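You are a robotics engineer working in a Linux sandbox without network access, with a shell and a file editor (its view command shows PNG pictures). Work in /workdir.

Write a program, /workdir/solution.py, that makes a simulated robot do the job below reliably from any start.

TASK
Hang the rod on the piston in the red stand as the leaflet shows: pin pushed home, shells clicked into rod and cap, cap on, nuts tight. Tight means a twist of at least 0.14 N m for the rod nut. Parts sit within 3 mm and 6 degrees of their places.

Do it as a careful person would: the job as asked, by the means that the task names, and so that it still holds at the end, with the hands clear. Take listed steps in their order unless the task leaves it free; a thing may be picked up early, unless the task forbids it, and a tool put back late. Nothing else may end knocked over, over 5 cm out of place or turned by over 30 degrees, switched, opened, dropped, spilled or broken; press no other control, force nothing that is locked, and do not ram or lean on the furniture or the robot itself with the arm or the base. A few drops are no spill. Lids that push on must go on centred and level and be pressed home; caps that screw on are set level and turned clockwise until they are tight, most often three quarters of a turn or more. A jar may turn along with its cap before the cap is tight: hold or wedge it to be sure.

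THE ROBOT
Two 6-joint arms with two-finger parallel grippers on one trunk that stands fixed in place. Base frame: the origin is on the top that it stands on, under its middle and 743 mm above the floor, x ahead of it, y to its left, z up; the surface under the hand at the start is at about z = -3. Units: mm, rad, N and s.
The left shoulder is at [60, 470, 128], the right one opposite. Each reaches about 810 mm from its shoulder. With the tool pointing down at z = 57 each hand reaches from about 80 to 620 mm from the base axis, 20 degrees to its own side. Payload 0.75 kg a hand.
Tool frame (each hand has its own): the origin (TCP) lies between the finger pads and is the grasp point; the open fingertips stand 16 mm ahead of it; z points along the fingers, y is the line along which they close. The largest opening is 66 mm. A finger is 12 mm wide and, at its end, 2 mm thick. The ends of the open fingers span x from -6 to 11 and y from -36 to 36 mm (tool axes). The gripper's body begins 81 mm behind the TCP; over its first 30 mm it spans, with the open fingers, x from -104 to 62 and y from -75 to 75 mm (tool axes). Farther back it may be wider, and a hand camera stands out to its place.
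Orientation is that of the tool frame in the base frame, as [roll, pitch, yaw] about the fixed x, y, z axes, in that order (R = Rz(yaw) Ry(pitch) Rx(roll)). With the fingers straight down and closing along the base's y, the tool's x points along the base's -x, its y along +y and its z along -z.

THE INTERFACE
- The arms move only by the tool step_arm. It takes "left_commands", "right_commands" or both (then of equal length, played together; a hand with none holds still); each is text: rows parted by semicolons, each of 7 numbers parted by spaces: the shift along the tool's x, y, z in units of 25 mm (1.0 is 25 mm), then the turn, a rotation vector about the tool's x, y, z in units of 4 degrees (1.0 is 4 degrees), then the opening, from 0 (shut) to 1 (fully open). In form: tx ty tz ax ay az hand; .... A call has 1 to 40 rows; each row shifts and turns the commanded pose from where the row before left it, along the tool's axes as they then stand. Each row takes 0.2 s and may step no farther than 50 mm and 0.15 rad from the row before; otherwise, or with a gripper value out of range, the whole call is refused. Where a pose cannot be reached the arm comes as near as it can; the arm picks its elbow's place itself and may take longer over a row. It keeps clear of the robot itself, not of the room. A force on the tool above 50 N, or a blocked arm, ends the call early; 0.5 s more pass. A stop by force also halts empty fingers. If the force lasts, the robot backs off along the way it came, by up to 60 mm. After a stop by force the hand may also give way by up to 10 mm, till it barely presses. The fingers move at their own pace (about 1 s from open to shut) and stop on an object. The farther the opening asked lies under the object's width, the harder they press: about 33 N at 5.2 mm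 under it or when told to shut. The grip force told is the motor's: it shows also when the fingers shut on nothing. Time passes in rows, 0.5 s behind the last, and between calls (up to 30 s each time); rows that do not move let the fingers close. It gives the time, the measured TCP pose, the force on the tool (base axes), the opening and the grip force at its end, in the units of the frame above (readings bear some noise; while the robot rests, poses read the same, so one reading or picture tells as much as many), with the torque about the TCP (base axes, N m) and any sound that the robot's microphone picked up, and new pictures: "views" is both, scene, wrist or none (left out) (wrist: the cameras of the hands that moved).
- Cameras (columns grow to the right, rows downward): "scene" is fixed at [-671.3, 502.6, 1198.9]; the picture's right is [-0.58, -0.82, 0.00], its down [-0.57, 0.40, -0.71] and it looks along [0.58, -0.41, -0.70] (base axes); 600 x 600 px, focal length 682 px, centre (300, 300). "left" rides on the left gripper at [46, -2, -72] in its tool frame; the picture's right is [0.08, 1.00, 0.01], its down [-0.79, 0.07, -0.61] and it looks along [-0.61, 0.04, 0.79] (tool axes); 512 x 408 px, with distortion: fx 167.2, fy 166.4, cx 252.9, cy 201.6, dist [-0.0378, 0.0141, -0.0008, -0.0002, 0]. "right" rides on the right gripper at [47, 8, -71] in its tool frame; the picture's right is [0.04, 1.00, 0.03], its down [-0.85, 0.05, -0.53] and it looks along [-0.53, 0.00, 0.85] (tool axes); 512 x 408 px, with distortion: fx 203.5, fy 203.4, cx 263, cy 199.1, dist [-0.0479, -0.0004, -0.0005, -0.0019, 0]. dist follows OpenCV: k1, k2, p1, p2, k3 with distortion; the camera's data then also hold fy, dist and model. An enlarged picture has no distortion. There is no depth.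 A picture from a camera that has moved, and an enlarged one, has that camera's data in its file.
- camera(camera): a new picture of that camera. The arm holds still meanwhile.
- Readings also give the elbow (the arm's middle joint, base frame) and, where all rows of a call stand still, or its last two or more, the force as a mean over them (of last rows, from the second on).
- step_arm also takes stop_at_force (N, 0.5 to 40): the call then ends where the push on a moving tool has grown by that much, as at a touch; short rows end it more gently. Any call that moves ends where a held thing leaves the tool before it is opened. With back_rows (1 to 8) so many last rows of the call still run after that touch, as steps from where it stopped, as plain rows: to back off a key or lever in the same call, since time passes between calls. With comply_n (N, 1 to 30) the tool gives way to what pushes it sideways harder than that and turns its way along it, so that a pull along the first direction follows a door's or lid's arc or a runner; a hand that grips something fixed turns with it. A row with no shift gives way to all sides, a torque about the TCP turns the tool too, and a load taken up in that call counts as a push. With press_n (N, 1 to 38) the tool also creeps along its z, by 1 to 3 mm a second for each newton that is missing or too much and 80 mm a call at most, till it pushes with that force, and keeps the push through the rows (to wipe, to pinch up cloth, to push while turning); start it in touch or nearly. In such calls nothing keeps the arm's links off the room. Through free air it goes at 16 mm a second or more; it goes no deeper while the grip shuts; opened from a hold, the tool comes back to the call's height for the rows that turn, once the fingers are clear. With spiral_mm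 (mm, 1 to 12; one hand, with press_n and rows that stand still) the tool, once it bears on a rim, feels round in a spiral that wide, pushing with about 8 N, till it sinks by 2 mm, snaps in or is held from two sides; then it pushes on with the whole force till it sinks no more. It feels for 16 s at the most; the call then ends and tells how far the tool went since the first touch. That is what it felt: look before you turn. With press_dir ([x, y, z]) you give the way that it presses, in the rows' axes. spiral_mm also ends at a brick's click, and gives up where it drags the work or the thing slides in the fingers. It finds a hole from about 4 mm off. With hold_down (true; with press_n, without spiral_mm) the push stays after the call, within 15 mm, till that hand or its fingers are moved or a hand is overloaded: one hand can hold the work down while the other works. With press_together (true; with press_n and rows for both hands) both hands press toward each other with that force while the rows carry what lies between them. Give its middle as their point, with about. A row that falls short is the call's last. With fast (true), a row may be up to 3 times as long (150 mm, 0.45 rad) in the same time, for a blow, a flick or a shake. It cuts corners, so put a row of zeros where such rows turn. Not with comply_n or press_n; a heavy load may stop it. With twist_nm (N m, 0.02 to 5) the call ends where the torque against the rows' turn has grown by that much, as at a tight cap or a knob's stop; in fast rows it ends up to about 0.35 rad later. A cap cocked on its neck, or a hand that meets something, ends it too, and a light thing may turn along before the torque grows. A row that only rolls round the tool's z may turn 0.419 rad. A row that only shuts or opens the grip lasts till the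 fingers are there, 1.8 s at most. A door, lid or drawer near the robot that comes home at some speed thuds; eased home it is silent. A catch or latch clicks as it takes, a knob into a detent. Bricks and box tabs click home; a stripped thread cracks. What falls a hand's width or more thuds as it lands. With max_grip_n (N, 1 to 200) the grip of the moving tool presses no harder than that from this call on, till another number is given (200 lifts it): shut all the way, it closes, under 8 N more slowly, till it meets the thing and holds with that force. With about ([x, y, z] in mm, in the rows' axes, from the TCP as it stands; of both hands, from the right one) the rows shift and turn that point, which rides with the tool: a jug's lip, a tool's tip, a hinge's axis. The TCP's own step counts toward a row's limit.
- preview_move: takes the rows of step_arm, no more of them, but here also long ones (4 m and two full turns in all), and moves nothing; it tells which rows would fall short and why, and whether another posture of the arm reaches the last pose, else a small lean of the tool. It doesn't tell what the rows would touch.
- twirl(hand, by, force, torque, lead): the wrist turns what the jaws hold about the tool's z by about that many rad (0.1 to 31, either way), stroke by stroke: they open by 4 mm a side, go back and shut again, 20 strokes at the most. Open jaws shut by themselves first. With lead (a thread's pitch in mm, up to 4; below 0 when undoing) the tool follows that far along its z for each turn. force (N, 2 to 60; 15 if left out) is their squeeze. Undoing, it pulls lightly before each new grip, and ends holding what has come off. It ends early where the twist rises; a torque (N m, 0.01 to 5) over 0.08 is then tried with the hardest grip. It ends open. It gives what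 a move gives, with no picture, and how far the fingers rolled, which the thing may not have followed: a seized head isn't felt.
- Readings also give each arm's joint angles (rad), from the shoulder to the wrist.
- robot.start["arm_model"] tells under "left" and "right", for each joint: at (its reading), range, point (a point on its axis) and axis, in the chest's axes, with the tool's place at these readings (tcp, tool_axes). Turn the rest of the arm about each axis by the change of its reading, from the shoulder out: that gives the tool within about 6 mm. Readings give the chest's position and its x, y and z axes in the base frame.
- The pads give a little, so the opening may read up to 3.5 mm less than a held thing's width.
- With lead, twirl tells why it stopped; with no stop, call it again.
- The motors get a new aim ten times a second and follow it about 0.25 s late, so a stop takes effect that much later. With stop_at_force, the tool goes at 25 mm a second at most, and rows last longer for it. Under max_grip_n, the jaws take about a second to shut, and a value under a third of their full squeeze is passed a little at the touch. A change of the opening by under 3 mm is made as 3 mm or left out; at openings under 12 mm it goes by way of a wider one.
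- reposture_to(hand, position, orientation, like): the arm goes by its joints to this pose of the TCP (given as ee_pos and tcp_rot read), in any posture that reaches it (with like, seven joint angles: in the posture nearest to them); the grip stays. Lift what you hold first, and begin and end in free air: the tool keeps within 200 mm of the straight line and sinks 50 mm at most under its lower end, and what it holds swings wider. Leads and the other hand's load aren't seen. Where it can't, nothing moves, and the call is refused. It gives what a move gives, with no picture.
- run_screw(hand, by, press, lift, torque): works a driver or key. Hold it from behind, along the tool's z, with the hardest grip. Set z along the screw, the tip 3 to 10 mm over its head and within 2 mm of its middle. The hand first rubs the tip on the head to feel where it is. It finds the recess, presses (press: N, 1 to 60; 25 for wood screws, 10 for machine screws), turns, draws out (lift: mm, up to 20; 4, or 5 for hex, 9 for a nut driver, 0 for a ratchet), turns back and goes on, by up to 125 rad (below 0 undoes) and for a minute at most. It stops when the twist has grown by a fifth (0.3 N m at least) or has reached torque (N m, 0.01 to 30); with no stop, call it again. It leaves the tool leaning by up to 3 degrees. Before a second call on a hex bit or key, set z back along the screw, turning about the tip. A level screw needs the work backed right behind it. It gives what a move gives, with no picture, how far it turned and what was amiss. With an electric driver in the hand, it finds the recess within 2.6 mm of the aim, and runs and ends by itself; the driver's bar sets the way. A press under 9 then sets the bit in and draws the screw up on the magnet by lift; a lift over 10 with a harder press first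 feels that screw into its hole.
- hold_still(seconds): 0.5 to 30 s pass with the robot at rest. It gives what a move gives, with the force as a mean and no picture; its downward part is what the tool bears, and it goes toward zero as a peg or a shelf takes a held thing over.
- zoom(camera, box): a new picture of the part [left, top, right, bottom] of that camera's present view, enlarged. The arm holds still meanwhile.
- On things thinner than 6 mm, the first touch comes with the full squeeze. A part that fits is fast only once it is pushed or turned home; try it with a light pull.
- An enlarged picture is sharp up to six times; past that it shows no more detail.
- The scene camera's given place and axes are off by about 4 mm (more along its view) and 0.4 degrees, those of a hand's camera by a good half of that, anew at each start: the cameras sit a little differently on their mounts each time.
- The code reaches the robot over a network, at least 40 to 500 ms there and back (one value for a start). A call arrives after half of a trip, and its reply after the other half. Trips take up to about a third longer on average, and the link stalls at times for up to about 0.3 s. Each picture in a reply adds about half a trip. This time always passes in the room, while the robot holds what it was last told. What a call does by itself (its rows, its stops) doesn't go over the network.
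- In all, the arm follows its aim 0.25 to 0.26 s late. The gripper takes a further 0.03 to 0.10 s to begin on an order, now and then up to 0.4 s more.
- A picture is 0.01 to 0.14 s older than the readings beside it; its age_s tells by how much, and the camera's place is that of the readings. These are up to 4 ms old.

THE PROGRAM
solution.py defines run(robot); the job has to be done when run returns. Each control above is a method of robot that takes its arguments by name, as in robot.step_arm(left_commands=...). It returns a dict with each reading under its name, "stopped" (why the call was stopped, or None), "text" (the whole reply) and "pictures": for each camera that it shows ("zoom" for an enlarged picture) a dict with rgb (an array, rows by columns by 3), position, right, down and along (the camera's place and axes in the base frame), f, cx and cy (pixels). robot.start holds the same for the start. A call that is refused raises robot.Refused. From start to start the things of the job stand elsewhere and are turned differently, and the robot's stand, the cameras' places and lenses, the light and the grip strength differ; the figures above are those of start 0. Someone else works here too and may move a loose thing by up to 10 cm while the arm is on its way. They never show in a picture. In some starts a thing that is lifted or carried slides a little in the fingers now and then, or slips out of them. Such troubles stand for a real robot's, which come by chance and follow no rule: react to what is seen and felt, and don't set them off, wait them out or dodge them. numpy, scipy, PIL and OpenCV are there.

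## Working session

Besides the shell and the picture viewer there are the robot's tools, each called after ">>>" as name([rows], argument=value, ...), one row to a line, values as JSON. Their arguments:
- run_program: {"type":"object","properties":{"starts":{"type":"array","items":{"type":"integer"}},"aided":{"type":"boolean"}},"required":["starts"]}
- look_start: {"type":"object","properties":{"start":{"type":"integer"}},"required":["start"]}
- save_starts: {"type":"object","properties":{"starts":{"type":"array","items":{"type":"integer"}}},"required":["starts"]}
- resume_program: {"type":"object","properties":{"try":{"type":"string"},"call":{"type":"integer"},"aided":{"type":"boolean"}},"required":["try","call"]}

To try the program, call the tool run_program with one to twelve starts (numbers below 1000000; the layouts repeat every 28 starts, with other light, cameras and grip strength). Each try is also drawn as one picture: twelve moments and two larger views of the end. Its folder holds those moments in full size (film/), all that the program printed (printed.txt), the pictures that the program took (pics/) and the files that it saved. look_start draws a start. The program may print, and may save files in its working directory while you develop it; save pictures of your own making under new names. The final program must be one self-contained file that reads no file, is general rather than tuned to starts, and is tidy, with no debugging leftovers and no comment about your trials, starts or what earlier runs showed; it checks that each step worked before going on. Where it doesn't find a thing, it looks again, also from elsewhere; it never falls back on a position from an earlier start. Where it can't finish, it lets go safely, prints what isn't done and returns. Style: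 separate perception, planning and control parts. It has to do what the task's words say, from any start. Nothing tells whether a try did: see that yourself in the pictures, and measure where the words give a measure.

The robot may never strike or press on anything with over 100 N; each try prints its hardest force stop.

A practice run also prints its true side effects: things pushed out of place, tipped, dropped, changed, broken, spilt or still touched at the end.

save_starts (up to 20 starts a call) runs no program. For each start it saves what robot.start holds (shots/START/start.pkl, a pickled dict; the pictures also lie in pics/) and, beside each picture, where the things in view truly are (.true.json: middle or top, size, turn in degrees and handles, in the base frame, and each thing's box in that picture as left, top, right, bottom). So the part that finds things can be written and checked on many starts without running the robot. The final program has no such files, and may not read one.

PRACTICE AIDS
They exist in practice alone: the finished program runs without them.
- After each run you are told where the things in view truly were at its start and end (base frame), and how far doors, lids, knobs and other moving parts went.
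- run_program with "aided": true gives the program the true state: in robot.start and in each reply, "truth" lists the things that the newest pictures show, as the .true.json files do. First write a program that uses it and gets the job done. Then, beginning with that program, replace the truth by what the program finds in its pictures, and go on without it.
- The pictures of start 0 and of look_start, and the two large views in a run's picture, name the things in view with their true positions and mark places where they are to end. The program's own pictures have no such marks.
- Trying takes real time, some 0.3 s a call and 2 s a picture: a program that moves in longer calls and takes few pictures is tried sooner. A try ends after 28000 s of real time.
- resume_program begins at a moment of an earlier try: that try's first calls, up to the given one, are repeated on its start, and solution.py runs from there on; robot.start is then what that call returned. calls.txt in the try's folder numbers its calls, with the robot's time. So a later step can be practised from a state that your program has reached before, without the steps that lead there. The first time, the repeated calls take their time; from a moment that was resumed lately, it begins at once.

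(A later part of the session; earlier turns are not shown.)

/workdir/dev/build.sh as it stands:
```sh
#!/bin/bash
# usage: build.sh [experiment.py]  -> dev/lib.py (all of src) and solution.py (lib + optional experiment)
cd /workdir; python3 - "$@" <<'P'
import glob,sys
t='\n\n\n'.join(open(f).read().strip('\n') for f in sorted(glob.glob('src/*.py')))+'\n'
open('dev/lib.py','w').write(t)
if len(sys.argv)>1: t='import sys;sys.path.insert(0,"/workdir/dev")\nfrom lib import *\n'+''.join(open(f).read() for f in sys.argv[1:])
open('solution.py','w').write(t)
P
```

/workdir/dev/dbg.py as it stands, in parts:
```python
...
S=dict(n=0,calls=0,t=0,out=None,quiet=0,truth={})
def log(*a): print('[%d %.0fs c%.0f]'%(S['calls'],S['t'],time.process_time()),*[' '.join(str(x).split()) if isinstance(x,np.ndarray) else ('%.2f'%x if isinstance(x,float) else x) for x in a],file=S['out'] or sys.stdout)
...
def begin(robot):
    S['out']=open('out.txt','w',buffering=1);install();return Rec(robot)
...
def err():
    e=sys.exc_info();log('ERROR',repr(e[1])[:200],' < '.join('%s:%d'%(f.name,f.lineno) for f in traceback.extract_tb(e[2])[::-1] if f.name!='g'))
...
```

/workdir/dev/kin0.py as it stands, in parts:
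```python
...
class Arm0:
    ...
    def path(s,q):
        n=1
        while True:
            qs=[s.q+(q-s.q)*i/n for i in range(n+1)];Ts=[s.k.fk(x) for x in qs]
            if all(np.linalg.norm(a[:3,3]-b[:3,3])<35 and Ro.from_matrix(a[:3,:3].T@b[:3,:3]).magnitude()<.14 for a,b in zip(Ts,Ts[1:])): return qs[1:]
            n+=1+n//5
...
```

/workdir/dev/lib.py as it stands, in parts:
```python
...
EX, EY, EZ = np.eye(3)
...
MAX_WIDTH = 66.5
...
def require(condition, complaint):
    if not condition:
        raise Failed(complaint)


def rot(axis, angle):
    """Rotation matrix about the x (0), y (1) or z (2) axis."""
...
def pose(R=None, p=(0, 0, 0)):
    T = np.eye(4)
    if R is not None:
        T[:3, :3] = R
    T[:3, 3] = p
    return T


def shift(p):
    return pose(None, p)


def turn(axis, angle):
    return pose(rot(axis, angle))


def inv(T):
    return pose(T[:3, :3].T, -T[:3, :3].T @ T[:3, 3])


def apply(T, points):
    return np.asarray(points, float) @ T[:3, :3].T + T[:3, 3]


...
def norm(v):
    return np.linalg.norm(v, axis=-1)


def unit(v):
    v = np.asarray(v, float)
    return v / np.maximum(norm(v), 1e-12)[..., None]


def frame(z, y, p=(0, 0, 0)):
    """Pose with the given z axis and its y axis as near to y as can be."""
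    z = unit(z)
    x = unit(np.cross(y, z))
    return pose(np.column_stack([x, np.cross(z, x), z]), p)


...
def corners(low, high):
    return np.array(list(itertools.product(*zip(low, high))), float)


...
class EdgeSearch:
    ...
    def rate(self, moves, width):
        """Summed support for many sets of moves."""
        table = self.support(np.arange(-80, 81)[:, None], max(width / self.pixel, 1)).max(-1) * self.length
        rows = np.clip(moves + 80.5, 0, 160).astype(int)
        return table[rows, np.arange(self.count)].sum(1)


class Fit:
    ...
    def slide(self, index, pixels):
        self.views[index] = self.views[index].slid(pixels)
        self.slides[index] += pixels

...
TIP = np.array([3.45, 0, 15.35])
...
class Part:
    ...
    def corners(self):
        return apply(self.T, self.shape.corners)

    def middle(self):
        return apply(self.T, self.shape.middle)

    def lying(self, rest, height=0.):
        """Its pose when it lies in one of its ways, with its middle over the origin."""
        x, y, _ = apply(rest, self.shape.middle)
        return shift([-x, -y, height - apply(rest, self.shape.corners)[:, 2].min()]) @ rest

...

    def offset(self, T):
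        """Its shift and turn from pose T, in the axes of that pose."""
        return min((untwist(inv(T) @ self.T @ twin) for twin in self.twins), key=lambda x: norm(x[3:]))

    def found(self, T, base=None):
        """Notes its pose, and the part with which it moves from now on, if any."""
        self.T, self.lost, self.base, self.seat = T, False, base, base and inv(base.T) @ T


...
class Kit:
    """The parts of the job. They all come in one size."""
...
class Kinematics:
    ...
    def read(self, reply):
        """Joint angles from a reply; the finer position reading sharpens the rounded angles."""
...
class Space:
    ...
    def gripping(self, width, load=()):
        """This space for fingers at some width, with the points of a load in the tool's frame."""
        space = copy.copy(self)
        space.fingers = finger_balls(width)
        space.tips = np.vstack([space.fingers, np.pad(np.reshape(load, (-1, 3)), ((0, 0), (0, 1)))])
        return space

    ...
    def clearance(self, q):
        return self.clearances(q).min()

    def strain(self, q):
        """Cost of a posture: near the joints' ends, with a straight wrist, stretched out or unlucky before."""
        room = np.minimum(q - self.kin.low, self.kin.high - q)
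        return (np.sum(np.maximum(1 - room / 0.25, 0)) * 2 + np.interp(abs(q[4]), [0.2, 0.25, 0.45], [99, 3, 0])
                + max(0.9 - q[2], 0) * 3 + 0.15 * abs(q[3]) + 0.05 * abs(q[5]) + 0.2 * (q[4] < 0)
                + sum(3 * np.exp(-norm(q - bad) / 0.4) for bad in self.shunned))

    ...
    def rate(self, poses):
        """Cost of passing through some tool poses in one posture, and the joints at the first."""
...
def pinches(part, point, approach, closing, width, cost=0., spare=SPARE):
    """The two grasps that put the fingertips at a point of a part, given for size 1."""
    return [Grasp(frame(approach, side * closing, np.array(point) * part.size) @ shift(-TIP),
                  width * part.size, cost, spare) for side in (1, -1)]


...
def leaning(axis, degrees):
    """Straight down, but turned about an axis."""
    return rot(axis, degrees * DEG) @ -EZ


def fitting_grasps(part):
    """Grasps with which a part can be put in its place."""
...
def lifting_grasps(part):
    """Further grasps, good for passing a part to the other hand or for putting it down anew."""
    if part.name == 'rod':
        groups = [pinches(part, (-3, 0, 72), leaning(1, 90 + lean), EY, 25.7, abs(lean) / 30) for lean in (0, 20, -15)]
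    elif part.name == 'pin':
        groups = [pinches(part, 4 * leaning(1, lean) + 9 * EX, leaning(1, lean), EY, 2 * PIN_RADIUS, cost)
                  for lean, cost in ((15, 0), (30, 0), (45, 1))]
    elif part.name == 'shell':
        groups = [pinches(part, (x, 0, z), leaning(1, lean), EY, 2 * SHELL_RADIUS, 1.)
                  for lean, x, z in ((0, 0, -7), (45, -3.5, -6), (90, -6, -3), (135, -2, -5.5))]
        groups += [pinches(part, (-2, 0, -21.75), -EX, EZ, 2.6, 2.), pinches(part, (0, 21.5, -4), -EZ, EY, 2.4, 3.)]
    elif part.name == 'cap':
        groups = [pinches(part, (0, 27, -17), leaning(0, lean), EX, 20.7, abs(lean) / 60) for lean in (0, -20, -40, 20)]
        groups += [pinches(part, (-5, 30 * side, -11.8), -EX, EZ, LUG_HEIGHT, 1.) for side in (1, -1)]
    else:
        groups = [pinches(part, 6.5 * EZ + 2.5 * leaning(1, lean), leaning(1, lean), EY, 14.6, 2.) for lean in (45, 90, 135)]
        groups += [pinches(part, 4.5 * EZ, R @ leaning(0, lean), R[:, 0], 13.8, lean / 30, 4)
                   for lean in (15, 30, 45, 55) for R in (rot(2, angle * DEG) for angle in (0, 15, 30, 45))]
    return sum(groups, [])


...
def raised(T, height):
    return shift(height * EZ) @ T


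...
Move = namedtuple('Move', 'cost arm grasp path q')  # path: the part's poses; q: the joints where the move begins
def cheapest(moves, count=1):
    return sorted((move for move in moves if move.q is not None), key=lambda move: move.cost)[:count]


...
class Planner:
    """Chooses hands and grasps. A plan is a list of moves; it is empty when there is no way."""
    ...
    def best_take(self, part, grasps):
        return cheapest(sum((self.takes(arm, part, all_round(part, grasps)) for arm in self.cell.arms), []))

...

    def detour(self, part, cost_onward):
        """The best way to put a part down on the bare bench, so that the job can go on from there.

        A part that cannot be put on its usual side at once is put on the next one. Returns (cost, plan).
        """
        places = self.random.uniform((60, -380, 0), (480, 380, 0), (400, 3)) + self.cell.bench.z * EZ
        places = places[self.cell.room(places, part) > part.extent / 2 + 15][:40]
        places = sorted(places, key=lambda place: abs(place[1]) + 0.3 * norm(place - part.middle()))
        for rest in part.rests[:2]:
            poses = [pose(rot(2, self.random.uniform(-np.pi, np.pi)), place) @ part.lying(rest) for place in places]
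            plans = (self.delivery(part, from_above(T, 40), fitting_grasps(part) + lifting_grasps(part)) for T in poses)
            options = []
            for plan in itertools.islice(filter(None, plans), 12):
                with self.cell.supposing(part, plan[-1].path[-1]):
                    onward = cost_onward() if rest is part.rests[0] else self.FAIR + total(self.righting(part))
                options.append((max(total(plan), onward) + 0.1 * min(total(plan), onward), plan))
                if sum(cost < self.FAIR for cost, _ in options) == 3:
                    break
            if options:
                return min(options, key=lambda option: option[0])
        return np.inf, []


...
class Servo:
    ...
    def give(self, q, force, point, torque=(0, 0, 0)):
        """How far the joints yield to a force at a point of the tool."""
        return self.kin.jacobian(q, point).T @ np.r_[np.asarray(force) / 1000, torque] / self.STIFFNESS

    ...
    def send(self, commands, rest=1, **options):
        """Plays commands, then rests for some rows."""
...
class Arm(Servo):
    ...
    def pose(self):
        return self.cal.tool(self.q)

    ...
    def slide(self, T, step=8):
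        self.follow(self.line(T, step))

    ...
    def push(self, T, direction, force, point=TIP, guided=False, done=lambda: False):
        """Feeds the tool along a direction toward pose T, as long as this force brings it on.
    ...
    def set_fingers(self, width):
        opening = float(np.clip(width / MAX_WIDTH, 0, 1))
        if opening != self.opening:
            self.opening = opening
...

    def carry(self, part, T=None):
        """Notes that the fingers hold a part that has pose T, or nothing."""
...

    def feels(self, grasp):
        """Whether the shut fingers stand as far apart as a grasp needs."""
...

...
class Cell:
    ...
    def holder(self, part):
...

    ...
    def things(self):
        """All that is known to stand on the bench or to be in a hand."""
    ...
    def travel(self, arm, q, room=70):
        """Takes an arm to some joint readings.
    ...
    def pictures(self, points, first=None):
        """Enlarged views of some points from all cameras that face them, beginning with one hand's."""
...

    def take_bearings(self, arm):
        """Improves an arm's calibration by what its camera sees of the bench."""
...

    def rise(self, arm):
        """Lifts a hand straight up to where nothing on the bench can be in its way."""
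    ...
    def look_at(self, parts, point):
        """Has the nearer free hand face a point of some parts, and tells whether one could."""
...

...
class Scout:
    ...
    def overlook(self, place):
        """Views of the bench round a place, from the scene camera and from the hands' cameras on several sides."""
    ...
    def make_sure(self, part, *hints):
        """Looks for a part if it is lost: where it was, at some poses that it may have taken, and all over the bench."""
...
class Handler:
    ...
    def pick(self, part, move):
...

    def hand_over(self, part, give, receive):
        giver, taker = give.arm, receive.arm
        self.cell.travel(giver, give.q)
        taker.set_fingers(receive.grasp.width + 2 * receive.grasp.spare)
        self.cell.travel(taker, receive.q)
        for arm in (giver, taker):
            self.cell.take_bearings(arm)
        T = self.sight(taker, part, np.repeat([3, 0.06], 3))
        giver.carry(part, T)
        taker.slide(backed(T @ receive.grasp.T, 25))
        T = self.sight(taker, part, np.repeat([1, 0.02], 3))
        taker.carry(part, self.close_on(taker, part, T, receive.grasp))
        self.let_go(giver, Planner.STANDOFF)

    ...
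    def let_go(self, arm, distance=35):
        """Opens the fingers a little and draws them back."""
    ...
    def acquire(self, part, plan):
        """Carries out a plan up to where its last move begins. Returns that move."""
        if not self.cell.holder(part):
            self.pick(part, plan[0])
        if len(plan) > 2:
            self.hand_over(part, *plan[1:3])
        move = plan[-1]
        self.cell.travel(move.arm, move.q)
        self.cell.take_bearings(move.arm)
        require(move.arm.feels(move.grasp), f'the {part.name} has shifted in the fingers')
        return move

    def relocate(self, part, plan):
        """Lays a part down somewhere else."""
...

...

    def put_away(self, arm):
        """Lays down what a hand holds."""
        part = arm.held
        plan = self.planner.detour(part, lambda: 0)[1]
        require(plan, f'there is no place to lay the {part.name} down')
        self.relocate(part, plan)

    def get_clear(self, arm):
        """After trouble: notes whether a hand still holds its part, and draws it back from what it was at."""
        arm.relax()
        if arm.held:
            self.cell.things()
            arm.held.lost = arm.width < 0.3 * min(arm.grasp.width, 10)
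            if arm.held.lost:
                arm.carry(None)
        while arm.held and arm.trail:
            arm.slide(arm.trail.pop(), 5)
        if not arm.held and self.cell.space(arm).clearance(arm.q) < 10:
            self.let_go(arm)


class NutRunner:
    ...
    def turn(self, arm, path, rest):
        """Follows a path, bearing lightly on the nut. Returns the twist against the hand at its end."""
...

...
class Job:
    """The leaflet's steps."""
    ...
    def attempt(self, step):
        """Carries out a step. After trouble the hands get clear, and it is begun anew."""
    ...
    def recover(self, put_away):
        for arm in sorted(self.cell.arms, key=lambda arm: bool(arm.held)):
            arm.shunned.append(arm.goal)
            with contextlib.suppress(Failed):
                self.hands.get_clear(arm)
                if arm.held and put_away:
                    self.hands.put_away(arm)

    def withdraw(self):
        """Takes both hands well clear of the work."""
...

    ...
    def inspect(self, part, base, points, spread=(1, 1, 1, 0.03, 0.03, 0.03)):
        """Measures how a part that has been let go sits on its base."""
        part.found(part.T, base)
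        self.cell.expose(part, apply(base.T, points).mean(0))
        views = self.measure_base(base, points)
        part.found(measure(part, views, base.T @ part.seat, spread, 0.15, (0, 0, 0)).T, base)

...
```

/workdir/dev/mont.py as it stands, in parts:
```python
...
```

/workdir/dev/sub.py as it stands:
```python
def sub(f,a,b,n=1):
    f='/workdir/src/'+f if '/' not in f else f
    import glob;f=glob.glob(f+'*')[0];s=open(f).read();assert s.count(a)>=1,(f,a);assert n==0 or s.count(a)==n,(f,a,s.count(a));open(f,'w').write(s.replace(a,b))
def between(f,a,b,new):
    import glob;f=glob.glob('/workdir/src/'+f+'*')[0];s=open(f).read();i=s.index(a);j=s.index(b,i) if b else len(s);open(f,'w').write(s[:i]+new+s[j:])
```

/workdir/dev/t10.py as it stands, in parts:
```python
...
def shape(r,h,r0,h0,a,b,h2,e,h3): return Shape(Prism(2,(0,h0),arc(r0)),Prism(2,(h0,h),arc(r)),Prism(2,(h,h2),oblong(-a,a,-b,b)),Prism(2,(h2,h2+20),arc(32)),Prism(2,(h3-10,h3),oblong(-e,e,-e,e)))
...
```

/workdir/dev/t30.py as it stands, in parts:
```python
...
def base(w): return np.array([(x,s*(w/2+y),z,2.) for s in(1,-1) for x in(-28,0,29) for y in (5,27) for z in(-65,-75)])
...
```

```bash
cd /workdir; ls runs/055_start232/film runs/055_start236/film; ls runs/055_start232/pics | tail -24 | tr '\n' ' '; cat dev/pics.py; cat runs/055_start236/pics/$(ls runs/055_start236/pics | grep json | sed -n 70p)
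```

```text
runs/055_start232/film:
00_0s.png
01_17s.png
02_35s.png
03_49s.png
04_78s.png
05_91s.png
06_119s.png
07_139s.png
08_206s.png
09_231s.png
10_274s.png
11_300s.png

runs/055_start236/film:
00_0s.png
01_90s.png
02_236s.png
03_501s.png
04_1012s.png
05_1403s.png
06_1742s.png
07_2384s.png
08_3258s.png
09_4011s.png
10_4696s.png
11_5311s.png
114_zoom.json 114_zoom.png 116_zoom.json 116_zoom.png 117_zoom.json 117_zoom.png 118_zoom.json 118_zoom.png 130_right.json 130_right.png 133_right.json 133_right.png 137_right.json 137_right.png 140_right.json 140_right.png 143_right.json 143_right.png 146_right.json 146_right.png 150_right.json 150_right.png 153_right.json 153_right.png """pics.py RUN t0 t1 [max]: montage of the zoom pictures taken between two times -> view/m.png"""
import sys,glob,cv2,numpy as np
r,t0,t1=sys.argv[1],float(sys.argv[2]),float(sys.argv[3]);mx=int(sys.argv[4]) if len(sys.argv)>4 else 20
L=[l.split() for l in open(f'/workdir/runs/{r}/calls.txt')];L=[l for l in L if l[3]=='zoom']
F=sorted(glob.glob(f'/workdir/runs/{r}/pics/*_zoom.png'),key=lambda f:int(f.split('/')[-1].split('_')[0]));print(len(L),len(F))
S=[(l,f) for l,f in zip(L,F) if t0<=float(l[1])<=t1];print(len(S),sorted({int(float(l[1])) for l,f in S}));ims=[]
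for l,f in S[:mx]:
    im=cv2.resize(cv2.imread(f),(256,205),interpolation=cv2.INTER_AREA);cv2.putText(im,f'{l[0]} {l[1]}',(3,14),0,0.5,(0,255,255),1);ims.append(im)
ims+=[ims[0]*0]*(-len(ims)%5);cv2.imwrite('/workdir/view/m.png',np.vstack([np.hstack(ims[i:i+5]) for i in range(0,len(ims),5)]))
{"position": [196.9, 431.1, 231.9], "right": [0.6456, 0.68, -0.3474], "down": [0.745, -0.6607, 0.0916], "along": [-0.1673, -0.318, -0.9333], "f": 277.8, "cx": 175.8, "cy": 309.4, "age_s": 0.036}
```

```bash
cd /workdir; cat src/30_arm.py | sed -n 1,141p
```

```text
# ======================================================================================
# CONTROL
# ======================================================================================

class Link:
    """The line to the robot, with its latest readings."""

    def __init__(self, robot):
        self.robot = robot
        self.readings = robot.start
        self.clicked = False  # whether a click was heard since this was last cleared

    def call(self, name, **arguments):
        try:
            reply = getattr(self.robot, name)(**arguments)
        except self.robot.Refused as refusal:
            raise Failed(f'the robot refused {name}: {refusal}') from refusal
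        self.readings = {**self.readings, **reply}
        self.clicked |= any(sound in str(reply.get('heard')) for sound in ('click', 'snap'))
        return reply


class Servo:
    """Drives one arm's soft joints, making up for their sag and friction."""

    STIFFNESS = np.array([84, 250, 250, 52, 90, 20.])  # N m per rad
    JITTER = np.array([1, 1.5, 2.5, 2, 2.5, 2]) * 1e-3

    def __init__(self, link, hand):
        self.link, self.hand = link, hand
        self.kin = Kinematics(hand, link.readings)
        self.load = (0., np.zeros(3))  # weight in N, and where it acts in the tool's frame
        self.opening = 1.
        self.command = self.q - self.sag(self.q)
        self.trust = 0.
        self.effort = 0.  # N with which the arm is pushing
        self.shunned = []  # postures in which, or on the way to which, something went wrong

    @property
    def q(self):
        return self.kin.read(self.link.readings)

    @property
    def force(self):
        return norm(self.link.readings[self.hand + '_wrist_force'])

    @property
    def width(self):
        return self.link.readings[self.hand + '_width']

    def give(self, q, force, point, torque=(0, 0, 0)):
        """How far the joints yield to a force at a point of the tool."""
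        return self.kin.jacobian(q, point).T @ np.r_[np.asarray(force) / 1000, torque] / self.STIFFNESS

    def sag(self, q):
        weight, point = self.load
        return self.kin.gravity(q) * [0, 0.0023, 0.0023, 0, 0, 0] + self.give(q, -weight * EZ, point)

    def friction(self, q):
        """How far each joint trails its aim."""
        return (np.array([4.5, 2.5, 3, 3, 3, 3]) + np.abs(self.kin.gravity(q)) * [0, 1.25, 1.25, 0, 0, 0]) * 1e-3

    def commands(self, path):
        """The commands under which the joints pass through these readings."""
        moves = np.diff([self.q, *path], axis=0)
        return [q - self.sag(q) + np.sign(move) * (self.friction(q) - self.JITTER * np.exp(-abs(move) / self.JITTER))
                for q, move in zip(path, moves)]

    def rows(self, commands):
        """The commands as (row, command) pairs, with long steps split up."""
        rows, last, before = [], self.command, self.kin.fk(self.command)
        for command in commands:
            length, angle = gap(before, self.kin.fk(command))
            for q in np.linspace(last, command, int(max(length / 45, angle / 0.14)) + 2)[1:]:
                step = untwist(inv(before) @ self.kin.fk(q)) / np.repeat([25, 4 * DEG], 3)
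                rows.append((' '.join(f'{v:.5f}' for v in (*step, self.opening)), q))
                last, before = q, self.kin.fk(q)
        return rows

    def send(self, commands, rest=1, **options):
        """Plays commands, then rests for some rows."""
        rows = self.rows(list(commands) + [commands[-1] if len(commands) else self.command] * rest)
        for i in range(0, len(rows), 40):
            text = '; '.join(row for row, _ in rows[i:i + 40])
            self.link.call('step_arm', **{self.hand + '_commands': text}, **options)
            self.command = rows[i:i + 40][-1][1]
            self.check()

    def check(self):
        """Fails if the last move ended early."""
        reply = self.link.readings
        if reply['stopped'] or 'out of reach' in reply['text']:
            self.resume()
            raise Failed(f"the {self.hand} arm stopped: {reply['stopped'] or 'out of reach'}")

    def resume(self):
        """Goes on from where the arm is, after a move that the robot ended by itself."""
        self.command, self.trust = self.q - self.sag(self.q), 0.

    def follow(self, path, rest=1):
        """Moves through free air, and learns from where the arm ends up what it was really told."""
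        self.send(self.commands(path), rest)
        self.command = self.command + (self.q - path[-1]) * (1 - self.trust)
        self.trust, self.effort = 0.5, 0.

    def bear(self, path, force, point, rest=1):
        """Follows a path, bearing down with a point of the tool."""
        self.send([command + self.give(q, -force * EZ, point) for q, command in zip(path, self.commands(path))], rest)

    def bend_elbow(self):
        """Bends a straight elbow. With the wrist at its stop, the tool's poses let it bend only the right way."""
        q = self.q
        q[2], q[4] = max(q[2], self.kin.crank), self.kin.high[4]
        self.follow(eased([self.q, q, q + [0, -0.3, 0.5, 0, 0, 0]]))
        require(self.q[2] > self.kin.low[2], f'the {self.hand} elbow does not bend')

    def hop(self, q):
        """Passes a straight wrist, where the tool's pose leaves the joints in doubt: by the joints, or else in one row."""
        command = q - self.sag(q)
        T = self.kin.fk(command)
        try:
            self.link.call('reposture_to', hand=self.hand, position=T[:3, 3].tolist(),
                           orientation=Rotation.from_matrix(T[:3, :3]).as_euler('xyz').tolist(),
                           like=np.insert(command * self.kin.sign, 2, 0).tolist())
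        except Failed:
            *others, _, roll = (self.command + command) / 2
            self.send([*(np.r_[others, np.sign(q[4]) * bend, roll] for bend in (-0.04, 0.095)), command])
        self.command, self.trust = command, 0.
        self.check()
        if norm(self.q - q) > 0.5:
            self.resume()
            raise Failed(f'the {self.hand} wrist has turned over')

    def traverse(self, path):
        """Follows a long path through free air."""
        for index, (straight, rows) in enumerate(itertools.groupby(path, key=lambda q: abs(q[4]) < 0.15)):
            rows = list(rows)
            if not straight:
                if index:
                    self.hop(rows[0])
                self.follow(rows)
```

```bash
cd /workdir; python3 dev/mont.py view/m.png 3 420 runs/055_start232/pics/130_right.png runs/055_start232/pics/153_right.png runs/055_start232/film/09_231s.png runs/055_start236/film/02_236s.png runs/055_start236/film/03_501s.png runs/055_start236/film/11_5311s.png; sed -n 95,136p runs/055_start232/calls.txt | cut -c1-60 | tr '\n' ';'
```

```text
95 233.8 s zoom;96 234.0 s zoom;97 235.9 s step_arm;98 236.7 s step_arm;99 237.8 s step_arm;100 239.2 s step_arm;101 240.7 s step_arm;102 242.1 s step_arm;103 245.2 s step_arm;104 250.8 s step_arm;105 252.2 s step_arm;106 253.7 s step_arm;107 253.9 s camera;108 255.6 s step_arm;109 257.0 s step_arm;110 257.2 s camera;111 258.9 s step_arm;112 260.4 s step_arm;113 260.8 s camera;114 262.5 s step_arm;115 264.0 s step_arm;116 264.2 s camera;117 265.9 s step_arm;118 267.4 s step_arm;119 268.0 s camera;120 269.8 s step_arm;121 271.2 s step_arm;122 272.1 s camera;123 273.9 s step_arm;124 275.3 s step_arm;125 275.9 s camera;126 277.6 s step_arm;127 279.1 s step_arm;128 279.7 s camera;129 281.4 s step_arm;130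 282.9 s step_arm;131 284.5 s step_arm;132 286.0 s step_arm;133 290.0 s step_arm;134 297.3 s step_arm;135 298.6 s step_arm;136 299.8 s step_arm;
```

View /workdir/view/m.png

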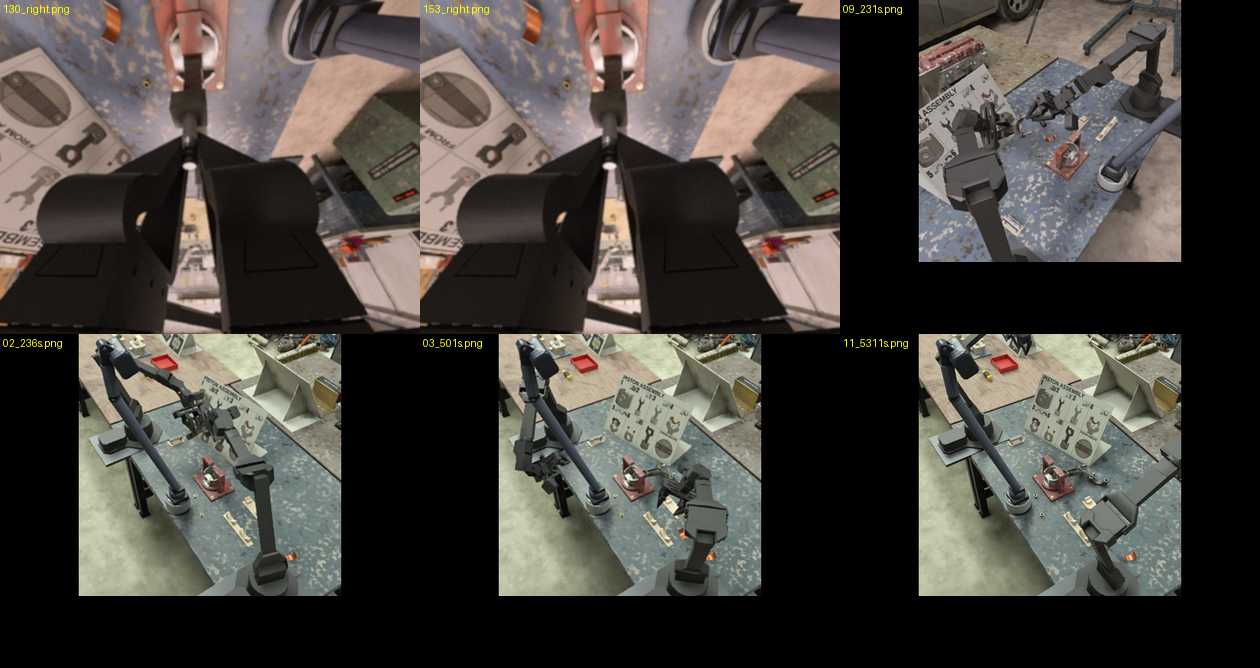

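```bash
cd /workdir; sed -n '/^class Space/,/def route/p' src/22_space.py; sed -n '/def stroke/,$p' src/35_nuts.py; sed -n '/def hidden/,/^$/p' src/10_view.py
```

```text
class Space:
    """What one arm has to keep clear of.

    Only the fingers and the load may come up to the blocks that are there to be touched.
    """

    SWEEP = np.array([520, 520, 420, 220, 220, 120])  # mm that the hand moves per rad of each joint
    GUARD = (2, 14, 4.5)  # mm that the robot keeps between its body and the hand, the forearm and the fingers

    def __init__(self, arm, blocks, touched, balls):
        self.cal, self.kin, self.shunned = arm.cal, arm.kin, arm.shunned
        self.blocks, self.hard, self.balls = np.array(blocks + touched), len(blocks), balls
        self.guarded = np.array(robot_blocks(np.eye(4), [self.kin.shoulder]))
        self.hand, self.fingers, self.tips = hand_balls(arm.cal.seat()), None, None

    def gripping(self, width, load=()):
        """This space for fingers at some width, with the points of a load in the tool's frame."""
        space = copy.copy(self)
        space.fingers = finger_balls(width)
        space.tips = np.vstack([space.fingers, np.pad(np.reshape(load, (-1, 3)), ((0, 0), (0, 1)))])
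        return space

    def body(self, q, true=True):
        """Balls that cover the hand, the links, and the fingers with their load; if not true, as the robot has them."""
        T, points = self.cal.chain(q) if true else self.kin.chain(q)[:2]
        links, tips = (link_balls(points, T), self.tips) if true else (link_balls(points, T)[:-4], self.fingers)
        return placed(T, self.hand), links, placed(T, tips)

    def clearances(self, q):
        """The room that the arm has to things, to the other arm, to the robot's body and to itself.

        The robot guards its own body by the uncorrected readings.
        """
        hand, links, tips = self.body(q)
        guarded = np.vstack([balls + [0, 0, 0, more] for balls, more in zip(self.body(q, False), self.GUARD)])
        return np.array([block_distances(self.blocks, np.vstack([hand, links[:-2]])).min(),
                         block_distances(self.blocks[:self.hard], tips).min(),
                         ball_clearance(np.vstack([hand, links, tips]), self.balls),
                         3 * block_distances(self.guarded, guarded).min(),
                         3 * (ball_clearance(np.vstack([hand, tips]), links[3:]) - 10)])

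    def clearance(self, q):
        return self.clearances(q).min()

    def strain(self, q):
        """Cost of a posture: near the joints' ends, with a straight wrist, stretched out or unlucky before."""
        room = np.minimum(q - self.kin.low, self.kin.high - q)
        return (np.sum(np.maximum(1 - room / 0.25, 0)) * 2 + np.interp(abs(q[4]), [0.2, 0.25, 0.45], [99, 3, 0])
                + max(0.9 - q[2], 0) * 3 + 0.15 * abs(q[3]) + 0.05 * abs(q[5]) + 0.2 * (q[4] < 0)
                + sum(3 * np.exp(-norm(q - bad) / 0.4) for bad in self.shunned))

    def least_strain(self, T):
        postures = (self.kin.ik(T, bend) for bend in (1, -1))
        return min((self.strain(q) for q in postures if self.kin.within_limits(q)), default=np.inf)

    def rate(self, poses):
        """Cost of passing through some tool poses in one posture, and the joints at the first."""
        best = np.inf, None
        for bend in (1, -1):
            joints = list(itertools.takewhile(lambda q: q is not None, (self.cal.reading(T, bend) for T in poses)))
            if len(joints) < len(poses) or np.abs(np.diff(joints, axis=0)).max(initial=0) > 0.8:
                continue
            cost = max(self.strain(q) for q in joints)
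            if cost < best[0]:
                room = min(self.clearance(q) for q in joints)
                cost += 6 * np.exp(-room / 5) + 0.5 * np.exp(-room / 25) + 5 * max(-room, 0)
                if room > -4 and cost < best[0]:
                    best = cost, joints[0]
        return best

    def route(self, start, goal):
    def stroke(self, arm, nut, T, height):
        """Turns a nut that is gripped at pose T, so high above the cap, and lets it go. Returns the greatest twist."""
        rod, width = self.kit.rod, arm.width
        T = frame(rod.T[:3, 2], T[:3, 1], T[:3, 3])
        arm.carry(None)
        nut.found(T, rod)
        hold, path = inv(arm.pose()) @ T, self.circle(arm, T)
        free = (height - 1) / PITCH * 2 * np.pi / self.STEP
        done, felt, peak = 0, 0., 0.
        while done < len(path) and peak < self.ENOUGH and (arm.width < width + 0.6 or peak < self.FELT):
            ahead = 1 if felt > self.FELT else int(np.clip(free - done, 4, 24))
            felt = self.turn(arm, path[done:done + ahead][::-2][::-1], 4 if ahead == 1 else 0)
            done, peak = done + ahead, max(peak, felt)
            require(arm.width > width - 3, 'the nut has left the fingers')
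        nut.found(arm.pose() @ hold, rod)
        self.hands.let_go(arm, Planner.LIFT)
        return peak

    def tighten(self, nut):
        """Turns a nut, stroke by stroke, until it bears on the cap and resists."""
        cell, arms = self.cell, self.cell.arms
        for _ in range(48):
            cell.things()
            plan = self.hands.planner.stroke(arms, nut, [self.kit.rod, self.kit.cap])
            require(plan, 'no hand can turn the nut')
            _, arm, grasp, path, q = plan[0]
            arm.set_fingers(grasp.width + 2 * grasp.spare)
            cell.travel(arm, q, 15)
            if len(arms) > 1:
                arms = [arm]
                cell.take_bearings(arm)
                cell.face(cell.other(arm), [nut, self.kit.rod], nut.middle(), avoid=[T @ grasp.T for T in path[::2]])
            nut.found(path[0], self.kit.rod)
            T = self.look(arm, nut)
            if arm.cal.reading(T @ grasp.T, np.sign(q[4])) is None:
                T = T @ turn(2, -np.pi / 3)
            if self.stroke(arm, nut, self.hands.close_on(arm, nut, T, grasp), self.height(nut)) > self.TIGHT:
                self.look(arm, nut)
                return require(self.height(nut) < 1.5, 'the nut jams above the cap')
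        raise Failed('the nut does not come tight')
    def hidden(self, points, owner=None):
        """Which points lie behind other bodies, given as (shape, pose), that stand in this view's way."""
        hidden = np.zeros(len(points), bool)
        eye = self.T[:3, 3]
        sight = unit(points - eye)
        for shape, T in self.blockers:
            near = norm(np.cross(sight, apply(T, shape.middle) - eye)) < norm(shape.high - shape.middle)
            if shape is not owner and near.any():
                hidden[near] |= shape.blocks(apply(inv(T), points[near]), apply(inv(T), eye))
        return hidden
```

```bash
cd /workdir/dev; cat > /tmp/p.py <<'P'
from sub import *
# 1 inspect
sub('36','''        """Measures how a part that has been let go sits on its base."""
        part.found(part.T, base)
''','''        """Measures how a part that has been let go sits on its base. Until that has worked, it counts as lost."""
        part.found(part.T, base)
        part.lost = True
''')
# 3 dangling part
sub('36','''                if arm.held and put_away:
''','''                if arm.held and (put_away or not arm.feels(arm.grasp)):
''')
sub('24','''    def detour(self, part, cost_onward):''','''    def spots(self, part):
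        """Places all over the bench, and how far it is free round them for a part."""
        places = self.random.uniform((60, -380, 0), (480, 380, 0), (400, 3)) + self.cell.bench.z * EZ
        return places, self.cell.room(places, part)

    def landing(self, arm):
        """The best way for a hand to come straight down on a wide bare spot, from where its part hangs free."""
        part, moves = arm.held, []
        space = self.cell.space(arm, [], alone=True).gripping(MAX_WIDTH)
        for place, room in zip(*self.spots(part)):
            T = frame(-EZ, arm.pose()[:3, 1], place + 3 * EZ) @ shift(-TIP)
            cost, q = space.rate([raised(T, share * (part.extent + 30)) for share in (1, 0.5, 0)])
            moves.append(Move(cost + 20 * max(1 - room / (part.extent + 30), 0), arm, arm.grasp, [T], q))
        return cheapest(moves)

    def detour(self, part, cost_onward):''')
sub('24','''        places = self.random.uniform((60, -380, 0), (480, 380, 0), (400, 3)) + self.cell.bench.z * EZ
        places = places[self.cell.room(places, part) > part.extent / 2 + 15][:40]
''','''        places, room = self.spots(part)
        places = places[room > part.extent / 2 + 15][:40]
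''')
between('34','    def put_away(self, arm):','    def get_clear','''    def put_away(self, arm):
        """Lays down what a hand holds: on its usual side if the grasp is still good, or else just as it hangs."""
        part = arm.held
        plan = self.planner.detour(part, lambda: 0)[1] if arm.feels(arm.grasp) else []
        if plan:
            return self.relocate(part, plan)
        sunk = max(part.corners()[:, 2].max() - apply(arm.pose(), TIP)[2], 0)
        arm.carry(part, raised(part.T, -sunk))
        with contextlib.suppress(Failed):
            for _ in range(3):
                arm.slide(raised(arm.pose(), sunk / 3 + 5), 5)
        plan = self.planner.landing(arm)
        require(plan, f'there is no place to lay the {part.name} down')
        self.cell.travel(arm, plan[0].q)
        arm.push(plan[0].path[0], -EZ, 10)
        self.let_go(arm, Planner.STANDOFF)
        part.lost = True

''')
sub('34','''        if not self.cell.holder(part):
            self.pick(part, plan[0])
        if len(plan) > 2:
            self.hand_over(part, *plan[1:3])
        move = plan[-1]
        self.cell.travel(move.arm, move.q)
        self.cell.take_bearings(move.arm)
        require(move.arm.feels(move.grasp), f'the {part.name} has shifted in the fingers')
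        return move
''','''        if not self.cell.holder(part):
            self.pick(part, plan[0])
        if len(plan) > 2:
            self.hand_over(part, *plan[1:3])
        self.convey(plan[-1])
        self.cell.take_bearings(plan[-1].arm)
        return plan[-1]
''')
sub('34','''    def hand_over(self, part, give, receive):
        giver, taker = give.arm, receive.arm
        self.cell.travel(giver, give.q)
''','''    def convey(self, move):
        """Carries a part to where a move begins, as long as the fingers feel it as they should."""
        arm = move.arm
        if arm.feels(move.grasp):
            self.cell.travel(arm, move.q)
        require(arm.feels(move.grasp), f'the {arm.held.name} has shifted in the fingers')

    def hand_over(self, part, give, receive):
        giver, taker = give.arm, receive.arm
        self.convey(give)
''')
P
PYTHONPATH=.:$PYTHONPATH python3 /tmp/p.py; cd ..; cat dev/e15.py | head -30; python3 - <<'P'
import json,glob
print(open(glob.glob('/workdir/shots/0/pics/*scene*.true.json')[0]).read()[:1500])
P
```

```text
from dbg import *
def run(robot):
    c=Cell(robot);out=open('out.txt','w')
    def go(f,*x):
        try: f(*x);return ''
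        except Failed as e: return str(e)[10:60]
    a=c.arms[0];print('first',go(a.bend_elbow),a.q.round(2),a.pose()[:3,3].round(),file=out,flush=True)
    for a in c.arms: print(go(c.rise,a),a.q.round(2),a.pose()[:3,3].round(),file=out)
    for a in c.arms:
        for trial in range(12):
            s=np.array([0,0.5,a.kin.crank,0,2.1,0]);m=go(a.follow,eased([a.q,s]))
            for i in range(5):
                if a.q[2]>0.215:
                    a.command=s;m+=go(a.send,[s+[0.01*(k%2),0,0,0,0,0] for k in range(5)])
            before=a.q[2]
            m+=go(a.bend_elbow) if trial%3 else go(a.follow,eased([a.q,a.q+[0,-0.3,0.5,0,-0.3,0]]))
            R=[a.q[2]]
            while a.q[2]<0.35 and len(R)<6: a.relax();m+=go(a.bend_elbow);R.append(a.q[2])
            print(a.hand,'trick' if trial%3 else 'plain','%.2f'%before,np.round(R,2),m,file=out,flush=True)
{"time_s": 0.0, "things": [{"name": "studded rod", "centre": [190.0, 132.0, 7.0], "size": [21.0, 74.0, 166.0], "yaw": 131.0, "tilt": 90, "foot_top_z": [-4.0, 18.0], "box": [198, 357, 241, 422]}, {"name": "wrist pin", "centre": [155.0, 298.0, 18.0], "size": [18.0, 18.0, 58.0], "yaw": -90.0, "tilt": 90, "foot_top_z": [9.0, 27.0], "box": [144, 422, 164, 447]}, {"name": "rod cap", "centre": [-4.0, -275.0, 12.0], "size": [21.0, 74.0, 30.0], "yaw": -58.0, "tilt": 0, "foot_top_z": [-3.0, 27.0], "box": [398, 349, 432, 370]}, {"name": "bearing shell", "centre": [296.0, -198.0, 8.0], "size": [18.0, 44.0, 22.0], "yaw": -27.0, "tilt": 0, "foot_top_z": [-3.0, 19.0], "box": [300, 293, 319, 305]}, {"name": "bearing shell", "centre": [288.0, -338.0, 8.0], "size": [18.0, 44.0, 22.0], "yaw": 75.0, "tilt": 0, "foot_top_z": [-3.0, 19.0], "box": [349, 269, 363, 285]}, {"name": "rod nut", "centre": [154.0, -131.0, 3.0], "size": [13.0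, 15.0, 12.0], "yaw": 136.0, "tilt": 0, "foot_top_z": [-3.0, 8.0], "box": [318, 344, 325, 352]}, {"name": "rod nut", "centre": [46.0, -130.0, 3.0], "size": [13.0, 15.0, 12.0], "yaw": 110.0, "tilt": 0, "foot_top_z": [-3.0, 8.0], "box": [347, 374, 353, 382]}, {"name": "leaflet", "centre": [465.0, 301.0, 127.0], "size": [412.0, 189.0, 260.0], "yaw": -75.0, "tilt": 0, "foot_top_z": [-3.0, 257.0], "box": [7, 209, 186, 418]}, {"name": "lead chart", "centre": [766.0, 273.0, 126.0], "size": [408.0, 187.0, 258.0], "yaw": 90.0, "tilt": 0, "foot_top_z": [-3.0, 254.0], "box": [0, 
```

```bash
cd /workdir/dev; cat > /tmp/p.py <<'P'
from sub import *
sub('13','''height - apply(rest, self.shape.corners)[:, 2].min()]) @ rest''','''height - apply(rest, self.shape.edges[:, 0])[:, 2].min()]) @ rest''')
sub('13','''    def offset(self, T):''','''    def leanings(self):
        """Its poses when it leans on something, at all the tilts that differ by some mm."""
        ups = unit(np.random.default_rng(0).standard_normal((3000, 3)))
        heights = np.array([ups @ apply(twin, self.outline - self.shape.middle).T for twin in self.twins])
        distances, poses = np.where(np.ptp(heights[0], axis=1) < 125, np.inf, 0), []
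        while distances.max() > 2 + self.extent / 70:
            farthest = distances.argmax()
            poses.append(self.lying(inv(frame(ups[farthest], EY))))
            distances = np.minimum(distances, np.std(heights - heights[0, farthest], axis=2).min(0))
        return poses

    def offset(self, T):''')
sub('23','''        groups = [pinches(part, (-3, 0, 72), leaning(1, 90 + lean), EY, 25.7, abs(lean) / 30) for lean in (0, 20, -15)]
''','''        groups = [pinches(part, (-3, 0, 72), leaning(1, 90 + lean), EY, 25.7, abs(lean) / 30) for lean in (0, 20, -15)]
        groups += [pinches(part, (0, -13, 72), -EY, EX, 17.9, 6.)]
''')
P
PYTHONPATH=.:$PYTHONPATH python3 /tmp/p.py; cd ..; cat > dev/e16.py <<'P'
from dbg import *
def run(robot):
    robot=begin(robot);lib.print=lambda *a:log(*a);S['quiet']=1
    j=Job(robot);c=S['cell']=j.cell;kit=j.kit;h=j.hands
    j.attempt(c.calibrate);j.attempt(j.take_stock);c.bench.views=[]
    rng=np.random.default_rng(int(abs(robot.start['left_ee_pos'][0])*10))
    def drop(part,on,r0,r1):
        m=j.planner.best_take(part,lifting_grasps(part)+fitting_grasps(part));require(m,'no take');a=m[0].arm;h.pick(part,m[0])
        s=c.space(a,alone=True)
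        for i in range(400):
            T=turn(2,rng.uniform(-3,3))@turn(0,rng.normal(0,.4))@turn(1,rng.normal(0,.4))@a.pose();p=on.middle()+rot(2,rng.uniform(0,7))[:,0]*rng.uniform(r0,r1)
            T=shift(p-apply(T@a.hold,part.shape.middle))@T
            for z in range(0,200,5):
                q=s.rate([raised(T,z)])[1]
                if q is not None and s.clearance(q)>12 and s.strain(q)<5:
                    c.travel(a,q);c.things();a.carry(None);part.lost=True;a.set_fingers(MAX_WIDTH);a.send([],rest=5);c.rise(a);return
    for n,(part,on,r0,r1) in enumerate([(kit.shells[0],kit.cradle,3,14),(kit.pin,kit.pin_rest,10,30),(kit.shells[1],kit.cap,6,14),(kit.cap,kit.stand,60,75),(kit.rod,kit.stand,60,85)]):
        try:
            j.scout.make_sure(part);drop(part,on,r0,r1)
            place=np.r_[part.middle()[:2],c.bench.z];last,part.T=part.T,None
            bodies=j.scout.bodies(part);views=j.scout.overlook(place)
            name=part.name
            ts=[t for t in S['seen'] if t['name'].endswith(name)];t=min(ts,key=lambda t:norm(t['centre']-place)) if ts else None
            log('DROPPED',name,place,t)
            if t:
                part.T=shift(t['centre']-part.shape.middle);box=t['centre']+corners(*np.outer([-1,1],[part.extent*.4]*3));c.look_at([part],part.middle());part.T=None;zoom=c.pictures(box)
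                pickle.dump((c.bench,views,zoom,bodies,part,place,t),open('drop%d.pkl'%n,'wb'))
                part.T=shift(t['centre']-part.shape.middle)
            else: part.T=last
        except Exception: err();j.recover(True)
    j.withdraw();log('END')
P
dev/build.sh dev/e16.py; cd dev; PYTHONPATH=.:$PYTHONPATH python3 -c "
from lib import *
import time
k=Kit()
for p in k.loose:
    t=time.time();print(p.name,len(p.leanings()),round(time.time()-t,1),[round(p.lying(r)[2,3],1) for r in p.rests])
"
```

```text
rod 66 0.3 [np.float64(11.0)]
pin 6 0.3 [np.float64(9.4), np.float64(29.9)]
cap 65 0.1 [np.float64(30.7), np.float64(10.5), np.float64(0.0), np.float64(37.8)]
shell 57 0.0 [np.float64(22.8), np.float64(9.5), np.float64(0.0)]
shell 57 0.0 [np.float64(22.8), np.float64(9.5), np.float64(0.0)]
nut 7 0.0 [np.float64(0.0), np.float64(7.6), np.float64(12.1)]
nut 7 0.0 [np.float64(0.0), np.float64(7.6), np.float64(12.1)]
```

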